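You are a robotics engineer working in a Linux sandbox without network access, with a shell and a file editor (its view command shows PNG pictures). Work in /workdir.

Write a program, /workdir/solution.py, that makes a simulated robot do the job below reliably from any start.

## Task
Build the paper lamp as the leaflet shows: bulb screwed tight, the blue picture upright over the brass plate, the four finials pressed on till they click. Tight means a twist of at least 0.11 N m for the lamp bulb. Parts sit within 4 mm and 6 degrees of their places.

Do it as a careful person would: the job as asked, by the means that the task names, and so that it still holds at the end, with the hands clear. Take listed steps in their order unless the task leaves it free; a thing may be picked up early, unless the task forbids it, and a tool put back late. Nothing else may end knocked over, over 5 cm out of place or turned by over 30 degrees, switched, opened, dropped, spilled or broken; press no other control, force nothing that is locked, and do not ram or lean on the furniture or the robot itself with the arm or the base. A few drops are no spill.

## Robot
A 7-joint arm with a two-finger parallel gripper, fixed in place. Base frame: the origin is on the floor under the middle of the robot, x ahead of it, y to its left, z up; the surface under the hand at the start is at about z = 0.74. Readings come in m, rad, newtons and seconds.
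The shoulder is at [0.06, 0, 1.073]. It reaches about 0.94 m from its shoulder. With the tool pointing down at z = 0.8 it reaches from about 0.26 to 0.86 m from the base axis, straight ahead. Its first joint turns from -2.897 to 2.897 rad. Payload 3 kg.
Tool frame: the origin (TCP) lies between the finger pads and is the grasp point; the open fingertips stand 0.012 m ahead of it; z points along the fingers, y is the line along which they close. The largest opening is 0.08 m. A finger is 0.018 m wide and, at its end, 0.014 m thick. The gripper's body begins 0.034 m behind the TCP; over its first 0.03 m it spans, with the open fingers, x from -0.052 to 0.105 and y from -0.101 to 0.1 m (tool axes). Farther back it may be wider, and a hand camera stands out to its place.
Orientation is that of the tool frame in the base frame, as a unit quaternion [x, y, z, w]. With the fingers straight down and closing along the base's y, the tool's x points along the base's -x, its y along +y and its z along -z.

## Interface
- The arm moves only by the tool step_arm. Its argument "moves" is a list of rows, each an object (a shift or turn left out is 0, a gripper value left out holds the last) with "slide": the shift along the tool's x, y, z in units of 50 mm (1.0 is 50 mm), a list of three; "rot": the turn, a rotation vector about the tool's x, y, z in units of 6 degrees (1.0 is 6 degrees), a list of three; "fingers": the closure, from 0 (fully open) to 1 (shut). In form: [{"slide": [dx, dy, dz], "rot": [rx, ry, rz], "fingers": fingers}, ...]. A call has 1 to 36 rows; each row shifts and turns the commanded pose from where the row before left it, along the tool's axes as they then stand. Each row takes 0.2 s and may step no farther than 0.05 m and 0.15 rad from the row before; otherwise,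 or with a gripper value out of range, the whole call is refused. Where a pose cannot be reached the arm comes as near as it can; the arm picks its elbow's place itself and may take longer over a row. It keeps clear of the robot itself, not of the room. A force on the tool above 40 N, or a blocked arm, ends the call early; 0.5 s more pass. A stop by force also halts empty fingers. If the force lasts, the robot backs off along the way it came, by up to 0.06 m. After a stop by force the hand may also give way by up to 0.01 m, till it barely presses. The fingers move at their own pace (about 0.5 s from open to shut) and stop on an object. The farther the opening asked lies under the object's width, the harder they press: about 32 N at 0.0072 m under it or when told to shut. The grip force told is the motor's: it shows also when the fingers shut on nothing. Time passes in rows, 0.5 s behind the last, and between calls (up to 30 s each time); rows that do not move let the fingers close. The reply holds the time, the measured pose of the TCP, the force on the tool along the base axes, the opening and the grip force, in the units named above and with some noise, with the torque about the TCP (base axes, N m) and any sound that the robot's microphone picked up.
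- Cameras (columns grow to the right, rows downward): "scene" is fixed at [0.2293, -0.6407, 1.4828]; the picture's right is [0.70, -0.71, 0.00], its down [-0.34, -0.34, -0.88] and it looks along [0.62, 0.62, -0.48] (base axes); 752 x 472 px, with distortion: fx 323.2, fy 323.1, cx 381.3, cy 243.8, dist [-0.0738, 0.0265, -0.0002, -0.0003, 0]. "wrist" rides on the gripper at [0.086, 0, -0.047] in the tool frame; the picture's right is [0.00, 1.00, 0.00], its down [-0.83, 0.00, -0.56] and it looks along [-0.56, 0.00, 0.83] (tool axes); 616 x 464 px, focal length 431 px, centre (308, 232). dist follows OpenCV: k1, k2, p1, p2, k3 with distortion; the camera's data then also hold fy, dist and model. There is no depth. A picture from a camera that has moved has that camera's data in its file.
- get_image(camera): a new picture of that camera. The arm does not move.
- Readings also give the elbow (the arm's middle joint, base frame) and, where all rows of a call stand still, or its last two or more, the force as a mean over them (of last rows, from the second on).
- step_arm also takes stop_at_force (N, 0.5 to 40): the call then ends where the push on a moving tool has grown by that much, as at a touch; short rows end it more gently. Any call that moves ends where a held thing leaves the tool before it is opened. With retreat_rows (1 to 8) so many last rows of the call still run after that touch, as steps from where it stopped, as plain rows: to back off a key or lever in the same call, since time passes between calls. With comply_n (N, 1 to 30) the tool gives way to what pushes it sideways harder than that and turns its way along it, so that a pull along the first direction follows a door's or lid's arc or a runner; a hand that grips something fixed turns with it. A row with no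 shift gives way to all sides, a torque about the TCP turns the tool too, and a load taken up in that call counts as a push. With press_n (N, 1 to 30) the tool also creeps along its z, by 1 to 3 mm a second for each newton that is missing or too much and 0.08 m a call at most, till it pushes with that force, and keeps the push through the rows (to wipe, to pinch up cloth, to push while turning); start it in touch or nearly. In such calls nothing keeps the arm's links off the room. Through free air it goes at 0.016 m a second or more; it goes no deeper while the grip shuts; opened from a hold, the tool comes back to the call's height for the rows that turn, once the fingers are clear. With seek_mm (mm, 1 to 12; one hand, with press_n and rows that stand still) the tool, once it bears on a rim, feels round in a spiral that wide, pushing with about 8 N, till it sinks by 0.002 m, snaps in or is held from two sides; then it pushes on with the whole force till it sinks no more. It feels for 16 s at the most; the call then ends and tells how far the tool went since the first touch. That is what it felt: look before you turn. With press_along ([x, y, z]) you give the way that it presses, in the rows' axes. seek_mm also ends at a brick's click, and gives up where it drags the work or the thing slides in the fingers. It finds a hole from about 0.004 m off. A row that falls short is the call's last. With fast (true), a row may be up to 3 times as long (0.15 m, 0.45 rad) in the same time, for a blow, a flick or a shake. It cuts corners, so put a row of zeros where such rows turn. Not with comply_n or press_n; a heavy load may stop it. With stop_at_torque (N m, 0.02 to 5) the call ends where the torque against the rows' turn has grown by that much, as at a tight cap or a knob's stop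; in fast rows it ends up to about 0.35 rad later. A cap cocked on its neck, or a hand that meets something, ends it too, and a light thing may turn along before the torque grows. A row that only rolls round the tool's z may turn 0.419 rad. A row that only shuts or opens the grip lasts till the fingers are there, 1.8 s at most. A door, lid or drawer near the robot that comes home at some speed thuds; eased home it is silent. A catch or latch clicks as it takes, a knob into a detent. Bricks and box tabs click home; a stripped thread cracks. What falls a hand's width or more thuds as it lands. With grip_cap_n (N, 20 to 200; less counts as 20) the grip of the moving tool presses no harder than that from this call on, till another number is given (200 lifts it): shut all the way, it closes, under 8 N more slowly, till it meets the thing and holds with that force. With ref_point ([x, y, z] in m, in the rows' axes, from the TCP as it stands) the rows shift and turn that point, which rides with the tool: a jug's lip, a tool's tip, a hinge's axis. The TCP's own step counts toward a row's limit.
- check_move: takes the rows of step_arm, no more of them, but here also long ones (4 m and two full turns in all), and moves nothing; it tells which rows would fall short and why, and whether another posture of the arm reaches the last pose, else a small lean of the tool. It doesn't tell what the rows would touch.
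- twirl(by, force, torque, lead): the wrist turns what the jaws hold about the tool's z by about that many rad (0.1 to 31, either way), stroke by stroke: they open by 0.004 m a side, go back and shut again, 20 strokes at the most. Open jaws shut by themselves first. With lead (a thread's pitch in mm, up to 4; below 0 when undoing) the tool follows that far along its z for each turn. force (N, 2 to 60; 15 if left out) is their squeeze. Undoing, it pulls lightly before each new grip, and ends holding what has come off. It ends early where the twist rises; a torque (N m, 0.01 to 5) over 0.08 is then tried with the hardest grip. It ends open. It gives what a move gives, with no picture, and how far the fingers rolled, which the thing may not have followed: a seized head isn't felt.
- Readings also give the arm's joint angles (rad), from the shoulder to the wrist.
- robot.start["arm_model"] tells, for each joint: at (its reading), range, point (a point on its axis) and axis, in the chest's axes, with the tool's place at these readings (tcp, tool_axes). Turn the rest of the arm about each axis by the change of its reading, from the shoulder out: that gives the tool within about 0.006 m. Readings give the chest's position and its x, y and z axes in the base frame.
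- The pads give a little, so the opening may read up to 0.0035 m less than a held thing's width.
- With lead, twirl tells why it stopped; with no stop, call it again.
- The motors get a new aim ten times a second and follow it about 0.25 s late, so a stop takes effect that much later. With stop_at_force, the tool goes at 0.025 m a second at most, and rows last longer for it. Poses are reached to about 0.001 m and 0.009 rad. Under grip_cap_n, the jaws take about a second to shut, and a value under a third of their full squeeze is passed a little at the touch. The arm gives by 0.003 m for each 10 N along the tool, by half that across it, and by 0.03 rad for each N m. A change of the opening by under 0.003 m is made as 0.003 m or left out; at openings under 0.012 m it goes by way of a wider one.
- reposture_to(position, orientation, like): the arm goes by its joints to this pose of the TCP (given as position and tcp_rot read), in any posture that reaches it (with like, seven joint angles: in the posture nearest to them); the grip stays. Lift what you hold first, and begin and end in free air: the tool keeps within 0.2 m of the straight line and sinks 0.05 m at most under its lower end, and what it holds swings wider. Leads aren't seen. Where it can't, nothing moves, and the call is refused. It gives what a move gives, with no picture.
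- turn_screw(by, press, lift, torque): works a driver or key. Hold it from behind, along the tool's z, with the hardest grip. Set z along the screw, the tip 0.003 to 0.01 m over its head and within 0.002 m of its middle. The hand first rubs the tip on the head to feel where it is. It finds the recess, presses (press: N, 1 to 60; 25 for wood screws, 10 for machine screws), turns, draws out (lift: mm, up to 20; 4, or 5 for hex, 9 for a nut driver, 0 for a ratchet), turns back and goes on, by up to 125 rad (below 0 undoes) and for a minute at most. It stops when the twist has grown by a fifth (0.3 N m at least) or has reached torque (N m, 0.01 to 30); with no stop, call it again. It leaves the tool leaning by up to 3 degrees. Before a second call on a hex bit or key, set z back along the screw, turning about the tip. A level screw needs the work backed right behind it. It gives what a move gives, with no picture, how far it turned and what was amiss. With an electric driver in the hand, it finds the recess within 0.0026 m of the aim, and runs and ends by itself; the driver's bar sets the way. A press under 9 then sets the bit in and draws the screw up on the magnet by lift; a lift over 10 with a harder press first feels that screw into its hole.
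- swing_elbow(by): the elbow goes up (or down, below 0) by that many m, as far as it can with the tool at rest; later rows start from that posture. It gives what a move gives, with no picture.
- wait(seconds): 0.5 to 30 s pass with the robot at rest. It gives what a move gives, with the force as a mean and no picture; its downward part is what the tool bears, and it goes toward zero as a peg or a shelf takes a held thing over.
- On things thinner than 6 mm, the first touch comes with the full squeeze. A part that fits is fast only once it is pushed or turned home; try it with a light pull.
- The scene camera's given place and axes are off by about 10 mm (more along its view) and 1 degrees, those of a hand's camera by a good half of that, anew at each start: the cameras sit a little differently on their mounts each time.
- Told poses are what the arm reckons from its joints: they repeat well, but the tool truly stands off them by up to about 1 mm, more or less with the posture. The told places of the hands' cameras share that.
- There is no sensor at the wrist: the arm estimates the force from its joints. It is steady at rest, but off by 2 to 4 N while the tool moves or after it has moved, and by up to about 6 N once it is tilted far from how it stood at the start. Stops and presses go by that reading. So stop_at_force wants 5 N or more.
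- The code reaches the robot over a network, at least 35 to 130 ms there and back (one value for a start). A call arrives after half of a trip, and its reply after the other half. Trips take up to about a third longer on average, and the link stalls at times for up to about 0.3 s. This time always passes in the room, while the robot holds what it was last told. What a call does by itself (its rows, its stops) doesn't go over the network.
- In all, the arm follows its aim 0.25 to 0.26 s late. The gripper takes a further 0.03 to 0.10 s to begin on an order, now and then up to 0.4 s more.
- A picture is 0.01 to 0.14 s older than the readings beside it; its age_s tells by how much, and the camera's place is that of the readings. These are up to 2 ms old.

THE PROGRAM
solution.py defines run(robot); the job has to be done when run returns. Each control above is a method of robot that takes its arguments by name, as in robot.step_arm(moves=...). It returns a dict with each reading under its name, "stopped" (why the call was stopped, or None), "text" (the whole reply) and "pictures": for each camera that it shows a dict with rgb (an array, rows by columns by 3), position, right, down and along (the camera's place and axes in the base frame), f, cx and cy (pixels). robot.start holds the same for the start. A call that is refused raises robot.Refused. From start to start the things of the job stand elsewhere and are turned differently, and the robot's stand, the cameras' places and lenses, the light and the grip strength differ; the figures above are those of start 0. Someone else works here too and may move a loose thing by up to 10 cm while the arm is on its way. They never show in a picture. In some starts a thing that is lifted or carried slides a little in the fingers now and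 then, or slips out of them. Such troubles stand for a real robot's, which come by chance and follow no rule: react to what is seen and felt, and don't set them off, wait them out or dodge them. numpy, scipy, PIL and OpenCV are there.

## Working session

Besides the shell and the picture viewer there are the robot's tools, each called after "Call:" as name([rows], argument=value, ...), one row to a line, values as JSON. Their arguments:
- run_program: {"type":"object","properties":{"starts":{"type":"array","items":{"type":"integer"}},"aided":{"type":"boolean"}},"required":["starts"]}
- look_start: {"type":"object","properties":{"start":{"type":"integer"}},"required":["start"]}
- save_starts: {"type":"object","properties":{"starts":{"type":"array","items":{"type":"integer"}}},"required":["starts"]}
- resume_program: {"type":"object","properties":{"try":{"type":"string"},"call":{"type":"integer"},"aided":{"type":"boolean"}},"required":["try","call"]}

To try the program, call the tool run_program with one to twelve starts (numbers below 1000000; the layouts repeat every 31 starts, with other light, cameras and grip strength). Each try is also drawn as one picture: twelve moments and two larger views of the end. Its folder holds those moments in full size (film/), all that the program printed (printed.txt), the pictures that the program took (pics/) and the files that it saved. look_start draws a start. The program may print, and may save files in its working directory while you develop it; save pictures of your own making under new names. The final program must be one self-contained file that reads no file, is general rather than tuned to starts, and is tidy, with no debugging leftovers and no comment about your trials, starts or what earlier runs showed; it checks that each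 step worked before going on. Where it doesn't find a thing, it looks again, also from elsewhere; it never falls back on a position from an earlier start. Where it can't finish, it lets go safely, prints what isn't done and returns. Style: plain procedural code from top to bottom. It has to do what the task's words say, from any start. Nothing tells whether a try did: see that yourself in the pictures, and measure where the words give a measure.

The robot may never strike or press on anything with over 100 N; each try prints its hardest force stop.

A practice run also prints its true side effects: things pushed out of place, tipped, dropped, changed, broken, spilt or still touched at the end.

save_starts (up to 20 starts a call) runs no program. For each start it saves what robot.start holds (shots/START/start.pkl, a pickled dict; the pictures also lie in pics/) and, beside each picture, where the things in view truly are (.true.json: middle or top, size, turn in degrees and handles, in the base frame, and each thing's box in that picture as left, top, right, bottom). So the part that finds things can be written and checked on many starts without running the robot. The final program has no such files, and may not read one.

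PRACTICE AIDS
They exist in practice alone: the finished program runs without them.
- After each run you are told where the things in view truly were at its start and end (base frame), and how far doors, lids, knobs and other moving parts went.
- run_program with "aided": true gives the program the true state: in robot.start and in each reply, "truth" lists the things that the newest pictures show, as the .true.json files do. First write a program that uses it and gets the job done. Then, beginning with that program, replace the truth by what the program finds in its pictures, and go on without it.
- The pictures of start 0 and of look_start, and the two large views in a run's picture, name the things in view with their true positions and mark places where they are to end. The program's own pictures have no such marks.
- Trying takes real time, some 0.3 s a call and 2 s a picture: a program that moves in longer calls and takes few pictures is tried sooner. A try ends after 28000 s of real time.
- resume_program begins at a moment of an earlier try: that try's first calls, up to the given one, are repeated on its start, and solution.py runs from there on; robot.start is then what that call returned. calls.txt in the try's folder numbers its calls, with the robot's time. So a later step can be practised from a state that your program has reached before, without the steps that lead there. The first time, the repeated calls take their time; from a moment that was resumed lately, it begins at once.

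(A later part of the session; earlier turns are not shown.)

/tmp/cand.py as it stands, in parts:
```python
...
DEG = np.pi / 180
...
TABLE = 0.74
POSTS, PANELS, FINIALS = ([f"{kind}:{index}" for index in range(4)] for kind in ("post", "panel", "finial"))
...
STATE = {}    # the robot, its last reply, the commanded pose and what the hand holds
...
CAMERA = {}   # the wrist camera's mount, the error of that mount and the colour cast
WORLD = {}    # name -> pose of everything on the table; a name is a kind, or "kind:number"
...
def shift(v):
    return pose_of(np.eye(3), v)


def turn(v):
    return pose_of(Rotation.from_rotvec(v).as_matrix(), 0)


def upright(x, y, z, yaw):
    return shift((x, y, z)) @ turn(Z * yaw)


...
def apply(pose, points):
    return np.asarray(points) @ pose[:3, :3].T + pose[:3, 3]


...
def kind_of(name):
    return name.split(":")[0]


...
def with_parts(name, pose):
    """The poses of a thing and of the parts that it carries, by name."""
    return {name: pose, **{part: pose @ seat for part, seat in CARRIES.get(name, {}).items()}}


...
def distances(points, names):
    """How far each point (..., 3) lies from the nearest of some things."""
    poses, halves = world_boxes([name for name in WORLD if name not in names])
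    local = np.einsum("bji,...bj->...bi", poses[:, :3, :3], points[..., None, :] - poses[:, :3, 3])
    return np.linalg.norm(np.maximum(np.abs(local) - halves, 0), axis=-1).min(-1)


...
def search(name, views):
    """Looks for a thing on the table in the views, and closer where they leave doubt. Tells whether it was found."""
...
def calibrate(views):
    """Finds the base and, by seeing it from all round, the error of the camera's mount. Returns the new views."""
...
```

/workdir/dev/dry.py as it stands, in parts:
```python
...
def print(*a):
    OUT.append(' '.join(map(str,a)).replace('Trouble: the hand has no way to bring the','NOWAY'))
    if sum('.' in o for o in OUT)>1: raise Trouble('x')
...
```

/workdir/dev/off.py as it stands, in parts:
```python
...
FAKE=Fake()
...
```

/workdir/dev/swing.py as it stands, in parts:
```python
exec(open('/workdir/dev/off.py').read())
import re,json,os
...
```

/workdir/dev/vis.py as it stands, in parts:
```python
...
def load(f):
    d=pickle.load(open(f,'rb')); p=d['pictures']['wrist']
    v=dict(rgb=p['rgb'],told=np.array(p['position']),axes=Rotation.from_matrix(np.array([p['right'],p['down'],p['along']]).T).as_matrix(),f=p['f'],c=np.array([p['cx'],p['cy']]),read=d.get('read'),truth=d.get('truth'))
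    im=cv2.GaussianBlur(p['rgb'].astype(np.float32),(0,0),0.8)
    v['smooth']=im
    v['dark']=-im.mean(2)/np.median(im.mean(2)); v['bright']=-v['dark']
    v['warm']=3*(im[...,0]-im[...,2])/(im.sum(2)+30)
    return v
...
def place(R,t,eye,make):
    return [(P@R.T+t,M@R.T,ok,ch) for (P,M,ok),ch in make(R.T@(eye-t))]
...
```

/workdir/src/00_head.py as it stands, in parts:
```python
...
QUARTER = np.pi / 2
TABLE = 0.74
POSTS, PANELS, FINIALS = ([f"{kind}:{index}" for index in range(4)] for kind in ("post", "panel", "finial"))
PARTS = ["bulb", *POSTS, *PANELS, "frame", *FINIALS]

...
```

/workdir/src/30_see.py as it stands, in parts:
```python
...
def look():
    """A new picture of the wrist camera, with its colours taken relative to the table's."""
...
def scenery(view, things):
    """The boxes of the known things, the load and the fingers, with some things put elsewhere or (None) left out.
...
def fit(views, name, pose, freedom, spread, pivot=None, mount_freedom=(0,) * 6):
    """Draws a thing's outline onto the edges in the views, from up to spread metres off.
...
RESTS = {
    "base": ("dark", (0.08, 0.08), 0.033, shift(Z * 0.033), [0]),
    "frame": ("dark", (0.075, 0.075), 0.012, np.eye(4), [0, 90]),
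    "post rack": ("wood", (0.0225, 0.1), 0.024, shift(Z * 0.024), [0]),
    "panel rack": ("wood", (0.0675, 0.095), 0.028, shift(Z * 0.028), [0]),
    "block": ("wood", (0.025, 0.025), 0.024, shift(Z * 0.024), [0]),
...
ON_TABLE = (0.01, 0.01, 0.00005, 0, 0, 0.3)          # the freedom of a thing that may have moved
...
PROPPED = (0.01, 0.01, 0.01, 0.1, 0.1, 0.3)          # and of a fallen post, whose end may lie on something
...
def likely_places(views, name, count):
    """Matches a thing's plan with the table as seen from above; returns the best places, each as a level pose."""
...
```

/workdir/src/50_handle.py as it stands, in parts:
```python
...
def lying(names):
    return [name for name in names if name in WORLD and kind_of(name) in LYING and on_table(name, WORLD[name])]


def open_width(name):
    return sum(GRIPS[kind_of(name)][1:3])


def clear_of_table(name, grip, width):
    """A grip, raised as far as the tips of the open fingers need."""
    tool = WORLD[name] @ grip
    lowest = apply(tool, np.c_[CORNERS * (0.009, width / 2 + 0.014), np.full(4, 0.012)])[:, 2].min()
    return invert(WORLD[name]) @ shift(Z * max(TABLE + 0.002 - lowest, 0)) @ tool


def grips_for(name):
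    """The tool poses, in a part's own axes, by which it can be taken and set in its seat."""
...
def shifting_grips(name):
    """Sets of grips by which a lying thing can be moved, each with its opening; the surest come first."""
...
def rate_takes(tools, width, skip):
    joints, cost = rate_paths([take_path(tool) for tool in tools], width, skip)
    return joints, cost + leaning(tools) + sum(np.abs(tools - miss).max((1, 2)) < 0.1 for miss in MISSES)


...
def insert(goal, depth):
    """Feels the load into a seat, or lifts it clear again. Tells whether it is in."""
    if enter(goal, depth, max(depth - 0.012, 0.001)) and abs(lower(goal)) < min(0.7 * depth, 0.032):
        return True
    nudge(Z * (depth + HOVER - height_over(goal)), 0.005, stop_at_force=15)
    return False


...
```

```bash
cd /workdir && cat src/30_see.py; cat dev/off.py | head -50
```

```text
# ---------------------------------------------------------------- pictures

# What each material looks like beside the table: (brightness, warmth, likeness to mahogany).
PALETTE = {"black": (0, 0, 1), "dark": (0.25, 0, 1), "steel": (0.5, -0.2, 0), "brass": (0.6, 1, 0), "wood": (1, 1, 0),
           "table": (1, 0, 0), "white": (1.6, -0.3, 0)}


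def ramp(values, low, high):
    return np.clip((values - low) / (high - low), 0, 1)


def look():
    """A new picture of the wrist camera, with its colours taken relative to the table's."""
    call("wait", seconds=0.7)
    picture = STATE["robot"].get_image(camera="wrist")["pictures"]["wrist"]
    rgb = cv2.GaussianBlur(picture["rgb"].astype(np.float32), (0, 0), 0.8)
    rgb /= CAMERA.setdefault("cast", unit(np.median(rgb[:340].reshape(-1, 3), 0)))
    red, green, blue = (rgb / np.percentile(rgb.mean(2), 65)).transpose(2, 0, 1)
    total = red + green + blue + 0.15
    dark = ramp((red - 1.6 * green + 0.6 * blue) / total, 0.02, 0.045)
    sombre = np.maximum(dark, ramp(total, 0.65, 0.45))
    told = camera_pose(picture)
    return {"told": told, "focal": picture["f"], "centre": np.array([picture["cx"], picture["cy"]]) - 0.5,
            "tool": told @ invert(CAMERA["mount"]), "opening": opening(), "load": STATE["load"],
            "tones": np.dstack([total / 3, 1.5 * (red - blue), sombre]), "dark": dark, "sombre": sombre,
            "wood": ramp((green - blue) / total, 0.02, 0.05) * ramp(red - blue, 0.1, 0.2) * (1 - dark),
            "brass": ramp((green - blue) / total, 0.06, 0.15) * ramp(red - blue, 0.1, 0.25),
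            "white": ramp((blue - red) / total, 0, 0.06) * ramp(total, 1.5, 3),
            "blue": ramp((blue - red) / total, 0.04, 0.12)}


def camera_pose(picture):
    axes = np.array([picture["right"], picture["down"], picture["along"]]).T
    return pose_of(Rotation.from_matrix(axes).as_matrix(), picture["position"])


def eye_of(view):
    return view["told"] @ CAMERA["error"]


def project(view, points):
    local = apply(invert(eye_of(view)), points)
    return view["centre"] + view["focal"] * local[..., :2] / np.maximum(local[..., 2:], 1e-3)


def sample(image, pixels):
    pixels = np.clip(pixels, -9, 9999).astype(np.float32)
    return cv2.remap(image, pixels[..., 0], pixels[..., 1], cv2.INTER_LINEAR, borderMode=cv2.BORDER_REPLICATE)


def in_picture(view, pixels, margin=4):
    return ((pixels > margin) & (pixels < np.array(view["dark"].shape[::-1]) - margin)).all(-1)


def scenery(view, things):
    """The boxes of the known things, the load and the fingers, with some things put elsewhere or (None) left out.

    Returns their poses, half sizes and colours, and for each the name of its thing and its number there.
    """
    load = {view["load"][0]: view["tool"] @ view["load"][1]} if view["load"] else {}
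    things = {name: pose for name, pose in {**WORLD, **load, **things}.items()
              if pose is not None and kind_of(name) in CREASES}
    parts = [boxes_of(SHAPES[kind_of(name)], pose) for name, pose in things.items()]
    parts.append(boxes_of(finger_shape(view["opening"]), view["tool"]))
    owners = [(name, index) for name in things for index in range(len(SOLIDS[kind_of(name)]))]
    colours = [PALETTE[SOLIDS[kind_of(name)][index][0]] for name, index in owners] + [PALETTE["black"]] * 4
    poses, halves = map(np.concatenate, zip(*parts))
    return poses, halves, np.array(colours), owners


def first_hit(view, boxes, points, own=None):
    """Follows the rays to points: how far beyond each it meets a box other than its own, and that box's colour."""
    poses, halves, colours, _ = boxes
    eye = eye_of(view)[:3, 3]
    starts = np.einsum("bji,bj->bi", poses[:, :3, :3], eye - poses[:, :3, 3])
    ways = (unit(points - eye) @ poses[:, :3, :3]).transpose(1, 0, 2) + 1e-12
    front = ((-np.sign(ways) * halves - starts) / ways).max(2)
    back = ((np.sign(ways) * halves - starts) / ways).min(2)
    depth = np.where((front < back) & (back > 0), front, np.inf)
    if own is not None:
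        depth[np.arange(len(points)), own] = np.inf
    beyond = depth.min(1) - np.linalg.norm(points - eye, axis=1)
    return beyond, np.where(np.isinf(beyond)[:, None], PALETTE["table"], colours[depth.argmin(1)])


def face_values(view, image, name, face, across, up):
    """An image's values on a grid over a thing's face (which looks along -y), masked where the view misses it."""
    xs, zs = np.meshgrid(across, up)
    points = apply(face, np.dstack([xs, 0 * xs, zs]))
    pixels = project(view, points)
    seen = first_hit(view, scenery(view, {name: None}), points.reshape(-1, 3))[0].reshape(xs.shape) > 0
    seen &= in_picture(view, pixels) & (unit(points - eye_of(view)[:3, 3]) @ face[:3, 1] > 0.2)
    return np.ma.array(sample(image, pixels), mask=~seen)


# ---------------------------------------------------------------- fitting a thing's outline

def creases(solids):
    """Points along the convex edges: place, stretch of edge, the normals of the two faces, and the solid's number."""
    rows = []
    for index, (_, grid) in enumerate(solids):
        faces = unit(np.cross(grid[:-1, 1:] - grid[1:, :-1], grid[1:, 1:] - grid[:-1, :-1]))
        for edges in ((grid[1:-1, :-1], grid[1:-1, 1:], faces[1:], faces[:-1]),
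                      (grid[:-1, :-1], grid[1:, :-1], np.roll(faces, 1, 1), faces)):
            for start, end, left, right in zip(*(array.reshape(-1, 3) for array in edges)):
                if np.cross(left, right) @ (end - start) > 1e-7:
                    count = int(np.linalg.norm(end - start) / 0.004) + 1
                    stretch = (end - start) / count
                    rows += [(*(start + stretch * (k + 0.5)), *stretch, *left, *right, index) for k in range(count)]
    return np.split(np.array(rows), [3, 6, 9, 12], 1)


CREASES = {kind: creases(solids) for kind, solids in SOLIDS.items() if solids[0][0] != "table"}


def outline(view, things):
    """The outline of some things where it should show: points, normals in the picture, contrasts, pixel lengths."""
    boxes, eye, rows = scenery(view, things), eye_of(view), []
    for name, pose in things.items():
        points, stretches, left, right, solids = CREASES[kind_of(name)]
        rays = points - apply(invert(pose), eye[:3, 3])
        rim = ((left * rays).sum(1) > 0) != ((right * rays).sum(1) > 0)
        outward = unit(np.cross(stretches[rim], rays[rim]))
        outward *= np.sign((outward * (left + right)[rim]).sum(1))[:, None]
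        rows.append(np.c_[apply(pose, points[rim]), stretches[rim] @ pose[:3, :3].T, outward @ pose[:3, :3].T,
                          solids[rim] + boxes[3].index((name, 0))])
    rows = np.vstack(rows)
    points, stretches, outward, own = np.split(rows[in_picture(view, project(view, rows[:, :3]))], [3, 6, 9], 1)
    own = own[:, 0].astype(int)
    beyond, behind = first_hit(view, boxes, points + 0.0015 * outward, own)
    contrasts = boxes[2][own] - behind
    shows = (beyond > -0.0015) & (np.linalg.norm(contrasts, axis=1) > 0.1)
    if view["load"] and view["load"][0] in things:
        contrasts[np.isinf(beyond)] = 0
    lengths = np.linalg.norm(project(view, points + stretches) - project(view, points), axis=1)
    return points[shows], unit(outward[shows] @ eye[:3, :2]), contrasts[shows], lengths[shows]


def pad_outline(view):
    """Like outline, for the black pads on the fingers: their ends, and the seams where they meet the fingers."""
    half = view["opening"] / 2
    ends = [(0.009, side * (half + y), 0.0099, 0, -1) for side in (1, -1) for y in np.linspace(0.003, 0.007, 6)]
    seams = [(0.009, side * (half + 0.00935), z, side, 0) for side in (1, -1) for z in np.linspace(0.002, 0.006, 6)]
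    rows = np.array(ends + seams)
    rows = rows[in_picture(view, project(view, apply(view["tool"], rows[:, :3])))]
    return apply(view["tool"], rows[:, :3]), rows[:, 3:], np.tile(-X, (len(rows), 1)), np.full(len(rows), 12.0)


def find_edges(view, pixels, normals, contrasts, reach):
    """How far along its normal each pixel's edge lies, and how sure that edge is (0 to 1)."""
    steps = np.arange(-round(reach) - 1.5, round(reach) + 1.6, 0.5)
    line, aside = pixels[:, None] + steps[:, None] * normals[:, None], normals[:, None, ::-1] * (1.2, -1.2)
    tones = sum(sample(view["tones"], line + side * aside) for side in (-1, 0, 1)) / 3
    # The likeness to mahogany tells wood from shadow when far off; brightness places the edge more exactly.
    weights, drops = (1, 1, 3 if reach > 3 else 0.1), tones[:, :-4] - tones[:, 4:]
    as_expected = (drops * unit(contrasts * weights)[:, None]).sum(2)
    drop = np.where(contrasts.any(1)[:, None], as_expected, np.linalg.norm(drops[..., :2], axis=2))
    steps, each = steps[2:-2], np.arange(len(pixels))
    best = 1 + (drop * np.exp(-0.5 * (steps / reach) ** 2))[:, 1:-1].argmax(1)
    for _ in range(3):
        before, peak, after = drop[each, best - 1], drop[each, best], drop[each, best + 1]
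        offsets = steps[best] + 0.25 * np.clip((before - after) / np.minimum(before - 2 * peak + after, -1e-9), -2, 2)
        best = np.clip(best + np.argmax([before, peak, after], 0) - 1, 1, len(steps) - 2)
    return offsets, ramp(peak / (tones[each, best, 0] + 0.15), 0.03, 0.12) * (peak >= np.maximum(before, after))


def edge_rows(view, edges, spread, pivot):
    """A row for each outline point: its rates for shifts and turns of the things (6) and of the camera (6) and for a
    swelling of the outline, then the offset to its edge, the sureness, the length and the reach.

    All are in grains: a grain is a pixel far off and 0.4 mm close by, which is how well an edge can be told.
    """
    points, normals, contrasts, lengths = edges
    if not len(points):
        return np.zeros((0, 17))
    eye = eye_of(view)
    local = apply(invert(eye), points)
    grain = np.hypot(1, 0.0004 * view["focal"] / local[:, 2:])
    grains_per_metre = view["focal"] / local[:, 2:] / grain
    reach = np.clip(spread * np.median(grains_per_metre), 2.5, 40)
    offsets, sure = find_edges(view, project(view, points), normals * grain, contrasts, reach)
    seen = np.c_[normals, -(normals * local[:, :2]).sum(1) / local[:, 2]] * grains_per_metre
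    pull = seen @ eye[:3, :3].T @ pivot[:3, :3]
    return np.c_[pull, np.cross(apply(invert(pivot), points), pull), -seen, -np.cross(local, seen),
                 np.ones(len(points)), offsets, sure, lengths / grain[:, 0], np.full(len(points), reach)]


def fit(views, name, pose, freedom, spread, pivot=None, mount_freedom=(0,) * 6):
    """Draws a thing's outline onto the edges in the views, from up to spread metres off.

    freedom gives the likely shifts and turns in the pivot's axes (the thing's own, if left out), and
    mount_freedom those of the camera on its mount, for which the finger pads count too once they are
    within reach. Returns the pose, the share of the outline that was found, and the found length in grains.
    """
    pivot = pose if pivot is None else pivot
    start, error, change = pose, CAMERA["error"], np.zeros(13)
    stiffness = np.diag(np.maximum(np.r_[freedom, mount_freedom, 0.3], 1e-7) ** -2.0)
    for count in range(int(np.log2(spread / 0.001) * 1.5) + 2):
        things, within = with_parts(name, pose), spread * 0.63 ** count
        rows = np.vstack([edge_rows(view, outline(view, things), within, pivot @ shift(change[:3])) for view in views])
        if any(mount_freedom) and spread < 0.01:
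            pads = np.vstack([edge_rows(view, pad_outline(view), within, pivot) for view in views])
            pads[:, :6] = pads[:, 12] = 0
            rows = np.vstack([rows] + 3 * [pads])
        rates, (offsets, sure, lengths, reach), step = rows[:, :13], rows[:, 13:].T, np.zeros(13)
        change[12] = 0
        for scale in np.geomspace(1, 0.25, 5):
            weights = sure * np.minimum(lengths, 6) / 6 / (1 + ((offsets - rates @ step) / (scale * reach)) ** 2) ** 2
            step = np.linalg.solve(rates.T @ (rates * weights[:, None]) + stiffness,
                                   rates.T @ (weights * offsets) - stiffness @ change)
        change += step
        pose = pivot @ shift(change[:3]) @ turn(change[3:6]) @ invert(pivot) @ start
        CAMERA["error"] = error @ shift(change[6:9]) @ turn(change[9:12])
    found = lengths @ (sure * ramp(np.abs(offsets - rates @ step), 2, 1))
    return pose, found / max(lengths.sum(), 1), found


# ---------------------------------------------------------------- searching the table

# How each thing rests on the table: the colour and the half sizes of its plan, the height of that plan,
# its pose over the middle of the plan, and the number of turns that look alike in the plan but not in outline.
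RESTS = {
    "base": ("dark", (0.08, 0.08), 0.033, shift(Z * 0.033), [0]),
    "frame": ("dark", (0.075, 0.075), 0.012, np.eye(4), [0, 90]),
    "post rack": ("wood", (0.0225, 0.1), 0.024, shift(Z * 0.024), [0]),
    "panel rack": ("wood", (0.0675, 0.095), 0.028, shift(Z * 0.028), [0]),
    "block": ("wood", (0.025, 0.025), 0.024, shift(Z * 0.024), [0]),
    "leaflet": ("white", (0.215, 0.02), 0, shift(-Y * 0.02) @ turn(-X * 27 * DEG), [0]),
    "finial": ("brass", (0.015, 0.008), 0.009, shift((-0.015, 0, 0.009)) @ turn(Y * QUARTER), [0, 180]),
    "post": ("dark", (0.08, 0.01), 0.02, shift((-0.08, 0, 0.01)) @ turn(Y * QUARTER), [0, 180]),
    "bulb": ("white", (0.016, 0.016), 0.019, shift(Z * 0.019) @ turn(Y * 75 * DEG) @ shift(-Z * 0.047),
             range(0, 360, 30)),
}
ON_TABLE = (0.01, 0.01, 0.00005, 0, 0, 0.3)          # the freedom of a thing that may have moved
STEADY = (0.0003, 0.0003, 0.00005, 0, 0, 0.003)      # of one that should not have
PROPPED = (0.01, 0.01, 0.01, 0.1, 0.1, 0.3)          # and of a fallen post, whose end may lie on something


def open_ground(view, name):
    """The mask of the pixels that no known thing but the named one covers."""
    mask = np.ones(view["dark"].shape, np.float32)
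    poses, halves, _, _ = scenery(view, dict.fromkeys(with_parts(name, np.eye(4))))
    for pose, half in zip(poses, halves):
        corners = apply(pose, np.array([(*corner, side) for corner in CORNERS for side in (-1, 1)]) * (half + 0.002))
        if apply(invert(eye_of(view)), corners)[:, 2].min() > 0.01:
            cv2.fillConvexPoly(mask, cv2.convexHull(project(view, corners).round().astype(np.int32)), 0)
    return mask


def likely_places(views, name, count):
    """Matches a thing's plan with the table as seen from above; returns the best places, each as a level pose."""
    colour, half, height = RESTS[kind_of(name)][:3]
    cell = 0.002 if max(half) < 0.03 else 0.004
    xs, ys = np.meshgrid(np.arange(0.25, 1.15, cell), np.arange(-0.7, 0.9, cell), indexing="ij")
    grid, values, seen = np.dstack([xs, ys, 0 * xs + TABLE + height]), 0, 1e-6
    for view in views:
        pixels = project(view, grid)
        weight = sample(open_ground(view, name), pixels) * in_picture(view, pixels, 0)
        values, seen = values + weight * sample(view[colour], pixels), seen + weight
    plan, size = (values / seen).astype(np.float32), int(np.hypot(*half) / cell) + 7
    offsets = np.dstack(np.mgrid[-size:size + 1, -size:size + 1]) * cell
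    period = 2 * np.pi if name == "leaflet" else QUARTER if half[0] == half[1] else np.pi
    yaws, scores = np.arange(0, period, min(0.4, 1.5 * cell / max(half))), []
    for yaw in yaws:
        local = offsets @ turn(Z * yaw)[:2, :2]
        outside = (np.abs(local) - half).max(2)
        if name == "frame":
            outside = np.maximum(outside, 0.046 - np.abs(local).max(2))
        inner, outer = outside < 0, (outside > cell) & (outside < 5 * cell)
        if name == "leaflet":
            outer &= local[..., 1] < half[1]
        scores.append(cv2.filter2D(plan, -1, inner / inner.sum() - outer / outer.sum()))
    best = np.max(scores, 0) * (np.hypot(xs, ys) < 1.07)
    peaks = np.argwhere((best == ndimage.maximum_filter(best, 11)) & (best > 0.15))
    peaks = sorted(map(tuple, peaks), key=lambda peak: -best[peak])[:count]
    return [upright(xs[peak], ys[peak], TABLE, yaws[np.argmax([score[peak] for score in scores])]) for peak in peaks]


def fit_resting(views, name, place):
    """Fits a thing that rests at about this place, in each turn that its plan leaves open; a finial may also stand."""
    _, half, _, rest, turns = RESTS[kind_of(name)]
    spread, freedom = 0.005 + 0.08 * max(half), PROPPED if name in POSTS else ON_TABLE
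    poses = [place @ turn(Z * angle * DEG) @ rest for angle in turns] + [place] * (name in FINIALS)
    fits = [fit(views, name, pose, freedom, spread, shift(place[:3, 3])) for pose in poses]
    return max(fits, key=lambda result: result[2])


# offline harness: exec the sources, replay pickled pictures
import glob,pickle,time,sys
for f in sorted(glob.glob('/workdir/src/*.py')): exec(compile(open(f).read(),f,'exec'))
np.set_printoptions(precision=4, suppress=True, linewidth=200)
class Fake:
    def get_image(s,camera): return s.d
    def wait(s,seconds): return s.d['read']
FAKE=Fake()
_s=pickle.load(open('/workdir/shots/0/start.pkl','rb')); STATE['reply']=_s; MOUNT=invert(measured())@camera_pose(_s['pictures']['wrist']); load_arm(_s)
def lv(f,load=None):
    FAKE.d=pickle.load(open(f,'rb')); CAMERA.setdefault('mount',MOUNT); STATE.update(robot=FAKE,reply=FAKE.d['read'],load=load,width=0,clicks=0,attempt=0); v=look(); v['rgb']=FAKE.d['pictures']['wrist']['rgb']; return v
def draw(v,things,sc=2,crop=None):
    im=cv2.resize(np.ascontiguousarray(v['rgb'][:,:,::-1]),None,fx=sc,fy=sc,interpolation=cv2.INTER_CUBIC)
    for n,p in things:
        P,N,C,L=outline(v,with_parts(n,p))
        if not len(P): continue
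        px=project(v,P); o,s=find_edges(v,px,N,C,2.5)
        for q,a,b in zip(px,o,s): cv2.circle(im,tuple(int(a) for a in np.round(((q+0.5)*sc-0.5)*4)),4,(0,255,0) if b*ramp(abs(a),2,1)>0.5 else (0,0,255),-1,cv2.LINE_AA,2)
    if crop is not None:
        c=(project(v,crop[0])*sc).astype(int); h=crop[1]; im=cv2.copyMakeBorder(im,h,h,h,h,0); c=np.clip(c,0,np.array(im.shape[1::-1])-2*h); im=im[c[1]:c[1]+2*h,c[0]:c[0]+2*h]
    return im
def tile(ims,cols,out='/tmp/m1.png'):
    ims=list(ims)
    while len(ims)%cols: ims.append(ims[0]*0)
    cv2.imwrite(out,np.vstack([np.hstack(ims[i:i+cols]) for i in range(0,len(ims),cols)]))
```

```bash
cd /workdir && python3 - <<'E'
from PIL import Image, ImageDraw
ids=['212','216','226','241','244','248','251','254','258','299','302','305']
W,H=410,309
im=Image.new('RGB',(W*4,H*3))
for k,i in enumerate(ids):
    p=Image.open(f'runs/059_start565/pics/{i}_wrist.png').resize((W,H)); ImageDraw.Draw(p).text((4,4),str(i),fill=(255,255,0)); im.paste(p,(k%4*W,k//4*H))
im.save('/tmp/m565.png')
E
cat runs/059_start565/pics/305_wrist.json; sed -n '180,200p' runs/059_start565/calls.txt | tr '\n' '|'
```

```text
{"position": [0.5072, 0.1098, 1.2999], "right": [0.2089, -0.9779, 0.0037], "down": [-0.9763, -0.2088, -0.0566], "along": [0.0562, 0.0082, -0.9984], "f": 431.4, "cx": 308.0, "cy": 232.0, "age_s": 0.107}180 392.9 s step_arm|181 395.5 s reposture_to|182 396.8 s wait|183 396.9 s get_image|184 398.0 s step_arm|185 400.2 s step_arm|186 401.2 s step_arm|187 402.8 s step_arm|188 405.2 s step_arm|189 406.3 s step_arm|190 409.9 s reposture_to|191 411.3 s wait|192 411.4 s get_image|193 413.4 s reposture_to|194 414.7 s wait|195 414.8 s get_image|196 416.9 s reposture_to|197 418.2 s wait|198 418.3 s get_image|199 419.8 s reposture_to|200 421.1 s wait|
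```

View /tmp/m565.png

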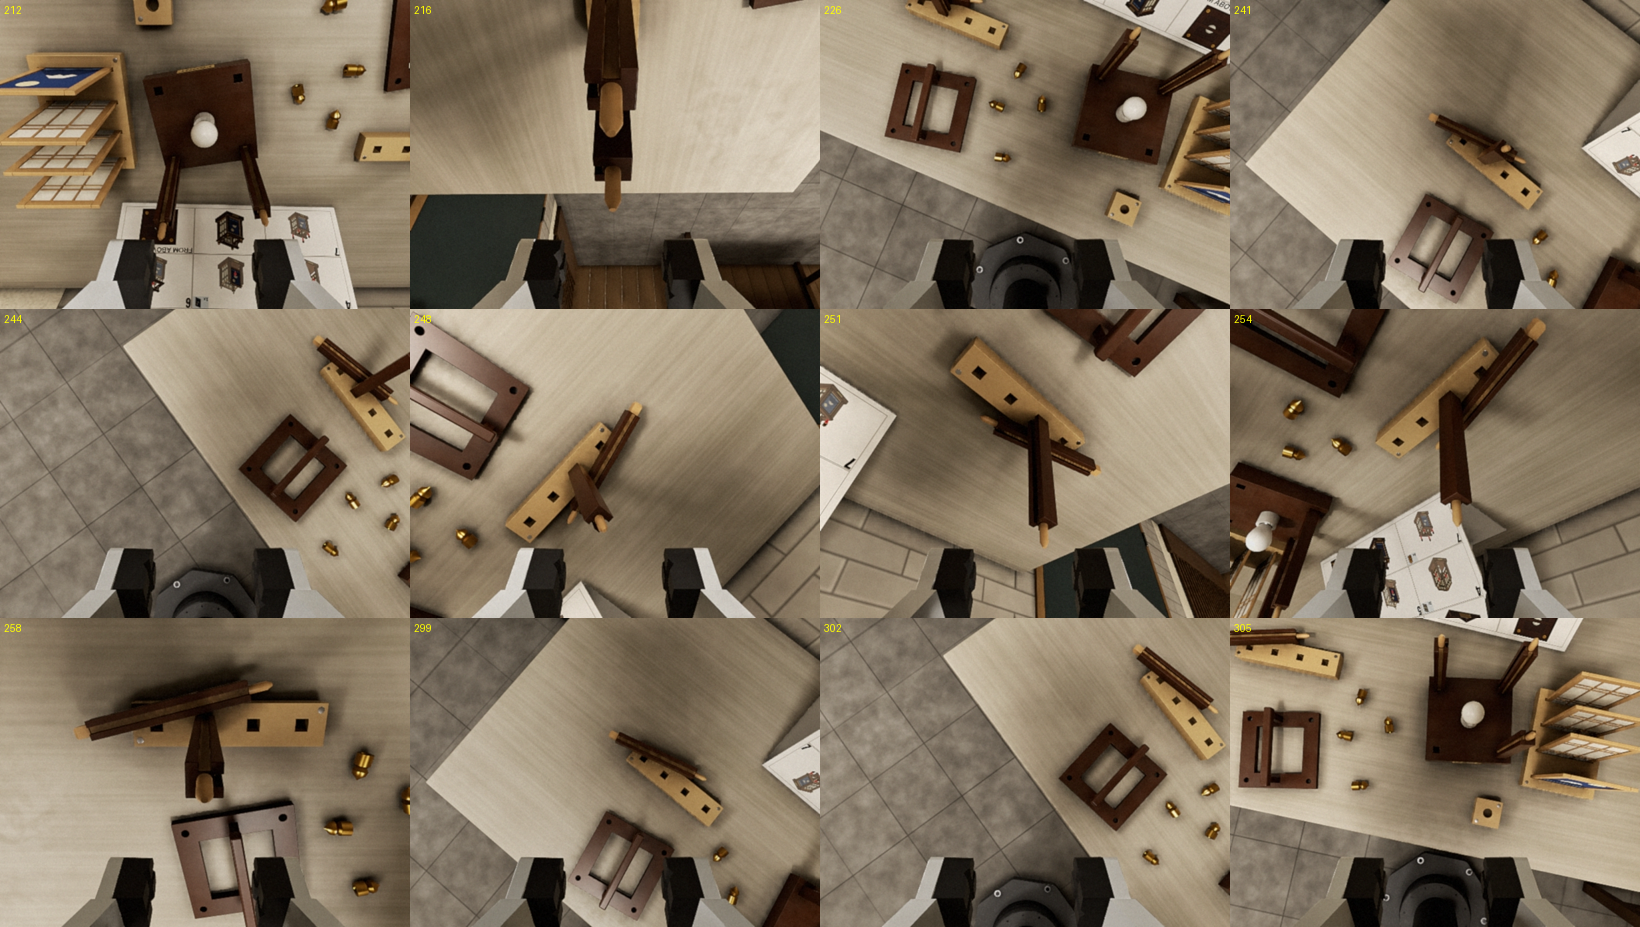

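```bash
cd /workdir && grep -n "^def " src/10_plan.py src/20_move.py && sed -n '/^def gaps/,/^def distances/p;/^def hand_gap/,/^def arm_gap/p;/^def rate_paths/,/^def best_path/p' src/10_plan.py | head -90; grep -n "likely_places\|open_ground\|fit_resting\|clear_of_table\|PROPPED" src/*.py | cut -c1-150
```

```text
src/10_plan.py:3:def load_arm(start):
src/10_plan.py:10:def forward(joints):
src/10_plan.py:23:def inverse(poses, joints, rounds=12, relax=False):
src/10_plan.py:39:def postures(paths):
src/10_plan.py:68:def boxes_of(shape, poses):
src/10_plan.py:74:def world_boxes(skip=()):
src/10_plan.py:79:def gaps(poses, halves, skip):
src/10_plan.py:95:def hand_gap(tools, width, skip=(), load=None):
src/10_plan.py:104:def distances(points, names):
src/10_plan.py:111:def arm_gap(joints, skip=()):
src/10_plan.py:119:def rate_paths(paths, width, skip=(), load=None):
src/10_plan.py:132:def best_path(paths, penalties, width, skip=(), load=None):
src/20_move.py:3:def call(control, **arguments):
src/20_move.py:23:def measured():
src/20_move.py:27:def opening():
src/20_move.py:31:def slide(goal, step=0.025, **options):
src/20_move.py:48:def nudge(way, step=0.025, **options):
src/20_move.py:52:def fingers(width):
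src/20_move.py:61:def sweep(start, end):
src/20_move.py:65:def sweep_gap(chain):
src/20_move.py:71:def levelled(start, end):
src/20_move.py:79:def raised(joints, height):
src/20_move.py:98:def route(start, end):
src/20_move.py:117:def swing_to(end, pose=None, halvings=4):
src/20_move.py:137:def travel(pose, joints):
def gaps(poses, halves, skip):
    """For boxes (count, boxes, 4, 4): how far each stays from the things on the table (5 cm at most)."""
    fixed, sizes = world_boxes(skip)
    centres = np.einsum("oji,nboj->nboi", fixed[:, :3, :3], poses[:, :, None, :3, 3] - fixed[:, :3, 3])
    rough = np.linalg.norm(np.maximum(np.abs(centres) - sizes, 0), axis=-1) - np.linalg.norm(halves, axis=1)[:, None]
    index, box, other = np.nonzero(rough < 0.05)
    own = (fixed[other, :3, :3].transpose(0, 2, 1) @ poses[index, box, :3, :3]).transpose(0, 2, 1)
    crossed = unit(np.cross(own[:, :, None], np.eye(3)).reshape(-1, 9, 3) + 1e-7 * X)
    axes = np.concatenate([np.broadcast_to(np.eye(3), own.shape), own, crossed], 1)
    spaces = (np.abs(axes @ centres[index, box, other, :, None]) - np.abs(axes) @ sizes[other, :, None]
              - np.abs(axes @ own.transpose(0, 2, 1)) @ halves[box, :, None])
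    result = np.full(poses.shape[:2], 0.05)
    np.minimum.at(result, (index, box), spaces.max((1, 2)))
    return result


def hand_gap(tools, width, skip=(), load=None):
def hand_gap(tools, width, skip=(), load=None):
    """The clearance of the hand, and of a load (name, pose in the hand). Fingers may come closer than the rest."""
    """The clearance of the hand, and of a load (name, pose in the hand). Fingers may come closer than the rest."""
    gap = gaps(*boxes_of(finger_shape(width) + HAND, tools), skip)
    gap = gaps(*boxes_of(finger_shape(width) + HAND, tools), skip)
    gap = np.minimum(5 * gap[:, :4].min(1), gap[:, 4:].min(1))
    gap = np.minimum(5 * gap[:, :4].min(1), gap[:, 4:].min(1))
    if load:
    if load:
        gap = np.minimum(gap, gaps(*boxes_of(SHAPES[kind_of(load[0])], tools @ load[1]), skip).min(1))
        gap = np.minimum(gap, gaps(*boxes_of(SHAPES[kind_of(load[0])], tools @ load[1]), skip).min(1))
    return gap
    return gap




def distances(points, names):
def distances(points, names):
    """How far each point (..., 3) lies from the nearest of some things."""
    poses, halves = world_boxes([name for name in WORLD if name not in names])
    local = np.einsum("bji,...bj->...bi", poses[:, :3, :3], points[..., None, :] - poses[:, :3, 3])
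    return np.linalg.norm(np.maximum(np.abs(local) - halves, 0), axis=-1).min(-1)


def arm_gap(joints, skip=()):
def rate_paths(paths, width, skip=(), load=None):
    """The joint angles and a cost for each path of tool poses; infinite if it is blocked or out of reach."""
    paths = np.array(paths)
    gap = hand_gap(paths.reshape(-1, 4, 4), width, skip, load).reshape(paths.shape[:2]).min(1)
    joints, cost = np.zeros(paths.shape[:2] + (7,)), np.full(len(paths), np.inf)
    free = np.flatnonzero(gap > 0.003)
    if len(free):
        joints[free], cost[free] = postures(paths[free])
        gap[free] = np.minimum(gap[free], arm_gap(joints[free].reshape(-1, 7), skip).reshape(len(free), -1).min(1))
    cost += 60 * np.maximum(0.015 - gap, 0) + 0.2 * STATE["attempt"] * DICE.random(len(paths))
    return joints, np.where(gap > 0.003, cost, np.inf)


def best_path(paths, penalties, width, skip=(), load=None):
src/30_see.py:236:PROPPED = (0.01, 0.01, 0.01, 0.1, 0.1, 0.3)          # and of a fallen post, whose end may lie on something
src/30_see.py:239:def open_ground(view, name):
src/30_see.py:250:def likely_places(views, name, count):
src/30_see.py:258:        weight = sample(open_ground(view, name), pixels) * in_picture(view, pixels, 0)
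src/30_see.py:279:def fit_resting(views, name, place):
src/30_see.py:282:    spread, freedom = 0.005 + 0.08 * max(half), PROPPED if name in POSTS else ON_TABLE
src/40_stock.py:45:    finds, places, half = [], likely_places(views, name, 10), np.array([*RESTS[kind_of(name)][1], 0])
src/40_stock.py:50:        pose, share, length = fit_resting(views, name, place)
src/40_stock.py:83:    places = likely_places(views, "base", 1)
src/50_handle.py:46:def clear_of_table(name, grip, width):
src/50_handle.py:63:    return [clear_of_table(name, grip, open_width(name)) for grip in grips if (WORLD[name] @ grip)[2, 2] < -0.3]
src/50_handle.py:78:        yield [clear_of_table(name, grip, width) for grip in grips], width
```

```bash
cd /workdir && python3 - <<'E'
import sys; sys.path.insert(0,'/workdir/dev'); from ed import *
sub('src/30_see.py','''    """The mask of the pixels that no known thing but the named one covers."""
    mask = np.ones(view["dark"].shape, np.float32)
    poses, halves, _, _ = scenery(view, dict.fromkeys(with_parts(name, np.eye(4))))
''','''    """The mask of the pixels that no known thing covers but the named one, or the rack on which a post may lie."""
    mask = np.ones(view["dark"].shape, np.float32)
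    left_out = [name, "post rack"] if name in POSTS else with_parts(name, np.eye(4))
    poses, halves, _, _ = scenery(view, dict.fromkeys(left_out))
''')
sub('src/30_see.py','''    """Fits a thing that rests at about this place, in each turn that its plan leaves open; a finial may also stand."""
    _, half, _, rest, turns = RESTS[kind_of(name)]
    spread, freedom = 0.005 + 0.08 * max(half), PROPPED if name in POSTS else ON_TABLE
    poses = [place @ turn(Z * angle * DEG) @ rest for angle in turns] + [place] * (name in FINIALS)
''','''    """Fits a thing that rests at about this place, in each turn that its plan leaves open.

    A finial may also stand, and a post may lie partly or wholly on its rack.
    """
    _, half, _, rest, turns = RESTS[kind_of(name)]
    spread, freedom = 0.005 + 0.08 * max(half), PROPPED if name in POSTS else ON_TABLE
    poses = [place @ turn(Z * angle * DEG) @ rest for angle in turns] + [place] * (name in FINIALS)
    if name in POSTS and distances(place[:3, 3], ["post rack"]) < 0.1:
        poses = [shift(Z * height) @ pose for pose in poses for height in (0, 0.012, 0.024)]
''')
sub('src/50_handle.py','''    """A grip, raised as far as the tips of the open fingers need."""
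    tool = WORLD[name] @ grip
''','''    """A grip, raised as far as the tips of the open fingers need over the table, or over what a fallen post lies on."""
    tool = WORLD[name] @ grip
    floor = max(TABLE, tool[2, 3] - 0.009) if name in lying(POSTS) else TABLE
''')
sub('src/50_handle.py','max(TABLE + 0.002 - lowest, 0)','max(floor + 0.002 - lowest, 0)')
E
cat > dev/o565.py <<'E'
exec(open('/workdir/dev/off.py').read())
import json
from PIL import Image
D='/workdir/runs/059_start565/pics/'
def lp(i,w=0.05):
    p=json.load(open(D+'%s_wrist.json'%i)); p['rgb']=np.array(Image.open(D+'%s_wrist.png'%i).convert('RGB'))
    rd=dict(_s); rd['grip_width']=w; FAKE.d=dict(pictures=dict(wrist=p),read=rd); STATE.update(robot=FAKE,reply=rd,load=None,clicks=0,attempt=0)
    v=look(); v['rgb']=p['rgb']; return v
CAMERA.update(mount=MOUNT,error=np.eye(4)); WORLD['table']=shift(Z*TABLE)
views=[lp(i) for i in '005 008 012 015 019 022 026'.split()]; Q=[lp(i) for i in '030 034 038 041 045'.split()]
look_at=lambda *a:[Q.pop(0)] if Q else []
views+=calibrate(views)
for n in ("leaflet","frame","panel rack","post rack","block"): print(n,search(n,views),WORLD[n][:3,3])
WORLD['base']=upright(0.645,0.07,WORLD['base'][2,3],-81*DEG)
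order=sorted(POSTS,key=lambda n:WORLD[n][1,3]); print(order)
for n in order[:2]: del WORLD[n]
name=order[3]
for label,ids in (('with neighbour','226 229 232 235 238 241 244 248'),('alone','283 286 289 293 296 299 302')):
    V=[lp(i,0.036) for i in ids.split()]; WORLD.pop(name,None)
    if label=='alone': WORLD.pop(order[2])
    t=time.time(); print(label,[p[:2,3] for p in likely_places(V,name,4)])
    r=search(name,V); print(r,time.time()-t)
    if r:
        P=WORLD[name]; print('mid',apply(P,Z*0.0835),'axis',P[:3,2],'x',P[:3,0],fit(V,name,P,(0,)*6,0.002)[1:])
        STATE['attempt']=0; G=grips_for(name); print(len(G),rate_takes([P@g for g in G],open_width(name),[name])[1])
        print([np.isfinite(rate_takes(P@np.array(g),w,[name])[1]).sum() for g,w in shifting_grips(name)])
E
python3 dev/o565.py
```

```text
leaflet True [0.8359 0.1202 0.74  ]
frame True [0.5155 0.4209 0.74  ]
panel rack True [ 0.6359 -0.1182  0.768 ]
post rack True [0.6987 0.4417 0.764 ]
block True [0.4796 0.0014 0.764 ]
['post:3', 'post:2', 'post:1', 'post:0']
with neighbour [array([0.718, 0.504]), array([ 0.358, -0.404]), array([ 0.482, -0.548]), array([ 0.478, -0.492])]
True 1.3592419624328613
mid [0.7165 0.4998 0.7706] axis [ 0.2396 -0.9708 -0.0068] x [ 0.0123  0.01   -0.9999] (np.float64(0.8620915730772225), np.float64(905.4633225878687))
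10 [inf inf inf inf inf inf inf inf inf inf]
[np.int64(0), np.int64(0), np.int64(0), np.int64(0), np.int64(0), np.int64(0), np.int64(0), np.int64(0), np.int64(0)]
alone [array([0.718, 0.504]), array([ 0.358, -0.404]), array([ 0.482, -0.54 ]), array([ 0.482, -0.516])]
True 1.2086498737335205
mid [0.7168 0.4998 0.7702] axis [ 0.244  -0.9697 -0.0124] x [ 0.0157  0.0168 -0.9997] (np.float64(0.8111749424419069), np.float64(657.6584117934517))
10 [inf inf inf inf inf inf inf inf inf inf]
[np.int64(0), np.int64(0), np.int64(0), np.int64(0), np.int64(0), np.int64(4), np.int64(0), np.int64(5), np.int64(0)]
```

```bash
cd /workdir && python3 - <<'E'
import sys; sys.path.insert(0,'/workdir/dev'); from ed import *
sub('src/30_see.py','''    spread, freedom = 0.005 + 0.08 * max(half), PROPPED if name in POSTS else ON_TABLE
    poses = [place @ turn(Z * angle * DEG) @ rest for angle in turns] + [place] * (name in FINIALS)
    if name in POSTS and distances(place[:3, 3], ["post rack"]) < 0.1:
        poses = [shift(Z * height) @ pose for pose in poses for height in (0, 0.012, 0.024)]
    fits = [fit(views, name, pose, freedom, spread, shift(place[:3, 3])) for pose in poses]
    return max(fits, key=lambda result: result[2])
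''','''    poses = [place @ turn(Z * angle * DEG) @ rest for angle in turns] + [place] * (name in FINIALS)
    starts = [(pose, ON_TABLE) for pose in poses]
    if name in POSTS:
        starts += [(shift(Z * height) @ pose, freedom) for pose in poses
                   for height, freedom in ((RACK_TOP - TABLE, ON_TABLE), (0.002, PROPPED), (0.015, PROPPED))]
    fits = [fit(views, name, pose, freedom, 0.005 + 0.08 * max(half), shift(place[:3, 3])) for pose, freedom in starts]
    return fits[np.argmax([result[2] * (0.85 if start[1] == PROPPED else 1) for result, start in zip(fits, starts)])]
''')
sub('src/30_see.py','''    A finial may also stand, and a post may lie partly or wholly on its rack.
''','''    A finial may also stand; a post may also lie on its rack or, less likely, be propped up at one end.
''')
sub('src/00_head.py','TABLE = 0.74\n','TABLE = 0.74\nRACK_TOP = TABLE + 0.024\n')
sub('src/50_handle.py','''over the table, or over what a fallen post lies on."""
    tool = WORLD[name] @ grip
    floor = max(TABLE, tool[2, 3] - 0.009) if name in lying(POSTS) else TABLE
''','''over the table, or over the rack if a post lies on it."""
    tool = WORLD[name] @ grip
    floor = RACK_TOP if name in POSTS and tool[2, 3] > RACK_TOP + 0.005 else TABLE
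''')
E
python3 dev/o565.py | tail -8; grep -l "search post:" runs/*/log.txt | while read f; do echo $f $(grep -m2 "search post:" $f | cut -c1-110); done | cut -c1-230 | tail -20
```

```text
mid [0.7156 0.4995 0.774 ] axis [ 0.2351 -0.972   0.    ] x [ 0. -0. -1.] (np.float64(0.8538731731844574), np.float64(1141.290368351999))
10 [1.9124    inf    inf    inf    inf    inf    inf 1.257     inf    inf]
[np.int64(0), np.int64(0), np.int64(0), np.int64(0), np.int64(0), np.int64(0), np.int64(0), np.int64(0), np.int64(0)]
alone [array([0.718, 0.504]), array([ 0.358, -0.404]), array([ 0.482, -0.54 ]), array([ 0.482, -0.516])]
True 1.4701249599456787
mid [0.716  0.4995 0.774 ] axis [ 0.2391 -0.971   0.    ] x [ 0.  0. -1.] (np.float64(0.8048620383771032), np.float64(898.3528914900547))
10 [1.7731 1.2234 0.9422 0.8166 1.0462 1.0449 0.8123 0.9415    inf    inf]
[np.int64(13), np.int64(11), np.int64(14), np.int64(9), np.int64(18), np.int64(9), np.int64(20), np.int64(5), np.int64(21)]
runs/037_start526/log.txt 334.9 search post:0 False [(0.58, 241), (0.55, 154), (0.54, 229)] 492.3 search post:0 False [(0.62, 150), (0.57, 130), (0.56, 156)]
runs/038_start526/log.txt 317.7 search post:0 True [(0.82, 915), (0.73, 828), (0.47, 153)] [753.09 306.24 777.32]
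runs/043_start526/log.txt 318.2 search post:0 True [(0.85, 942), (0.76, 864), (0.49, 149)] [758.6 306.12 775.74]
runs/045_start0/log.txt 246.5 search post:2 True [(0.67, 910), (0.61, 837), (0.37, 84)] [697.19 242.1 772.03]
runs/045_start2/log.txt 244.9 search post:3 True [(0.75, 1381), (0.56, 1044), (0.53, 187)] [683.33 220.72 749.99] 368.3 search post:3 True [(0.93, 1492), (0.8, 1242)] [853.14 -99.9 747.95]
runs/045_start20/log.txt 328.3 search post:2 True [(0.95, 1707), (0.83, 1478), (0.49, 133)] [698.49 318.86 750.77]
runs/045_start24/log.txt 253.5 search post:3 True [(0.97, 1400), (0.86, 1220), (0.51, 153)] [658.83 346.92 750.3 ]
runs/045_start27/log.txt 384.1 search post:2 True [(0.97, 1693), (0.87, 1519)] [712.76 256.59 750.3 ] 454.1 search post:2 True [(0.9, 1771), (0.75, 1474)] [668.12 238.24 750.34]
runs/045_start30/log.txt 244.1 search post:1 True [(0.71, 1104), (0.7, 1091), (0.6, 268)] [809.29 148.25 745.14]
```

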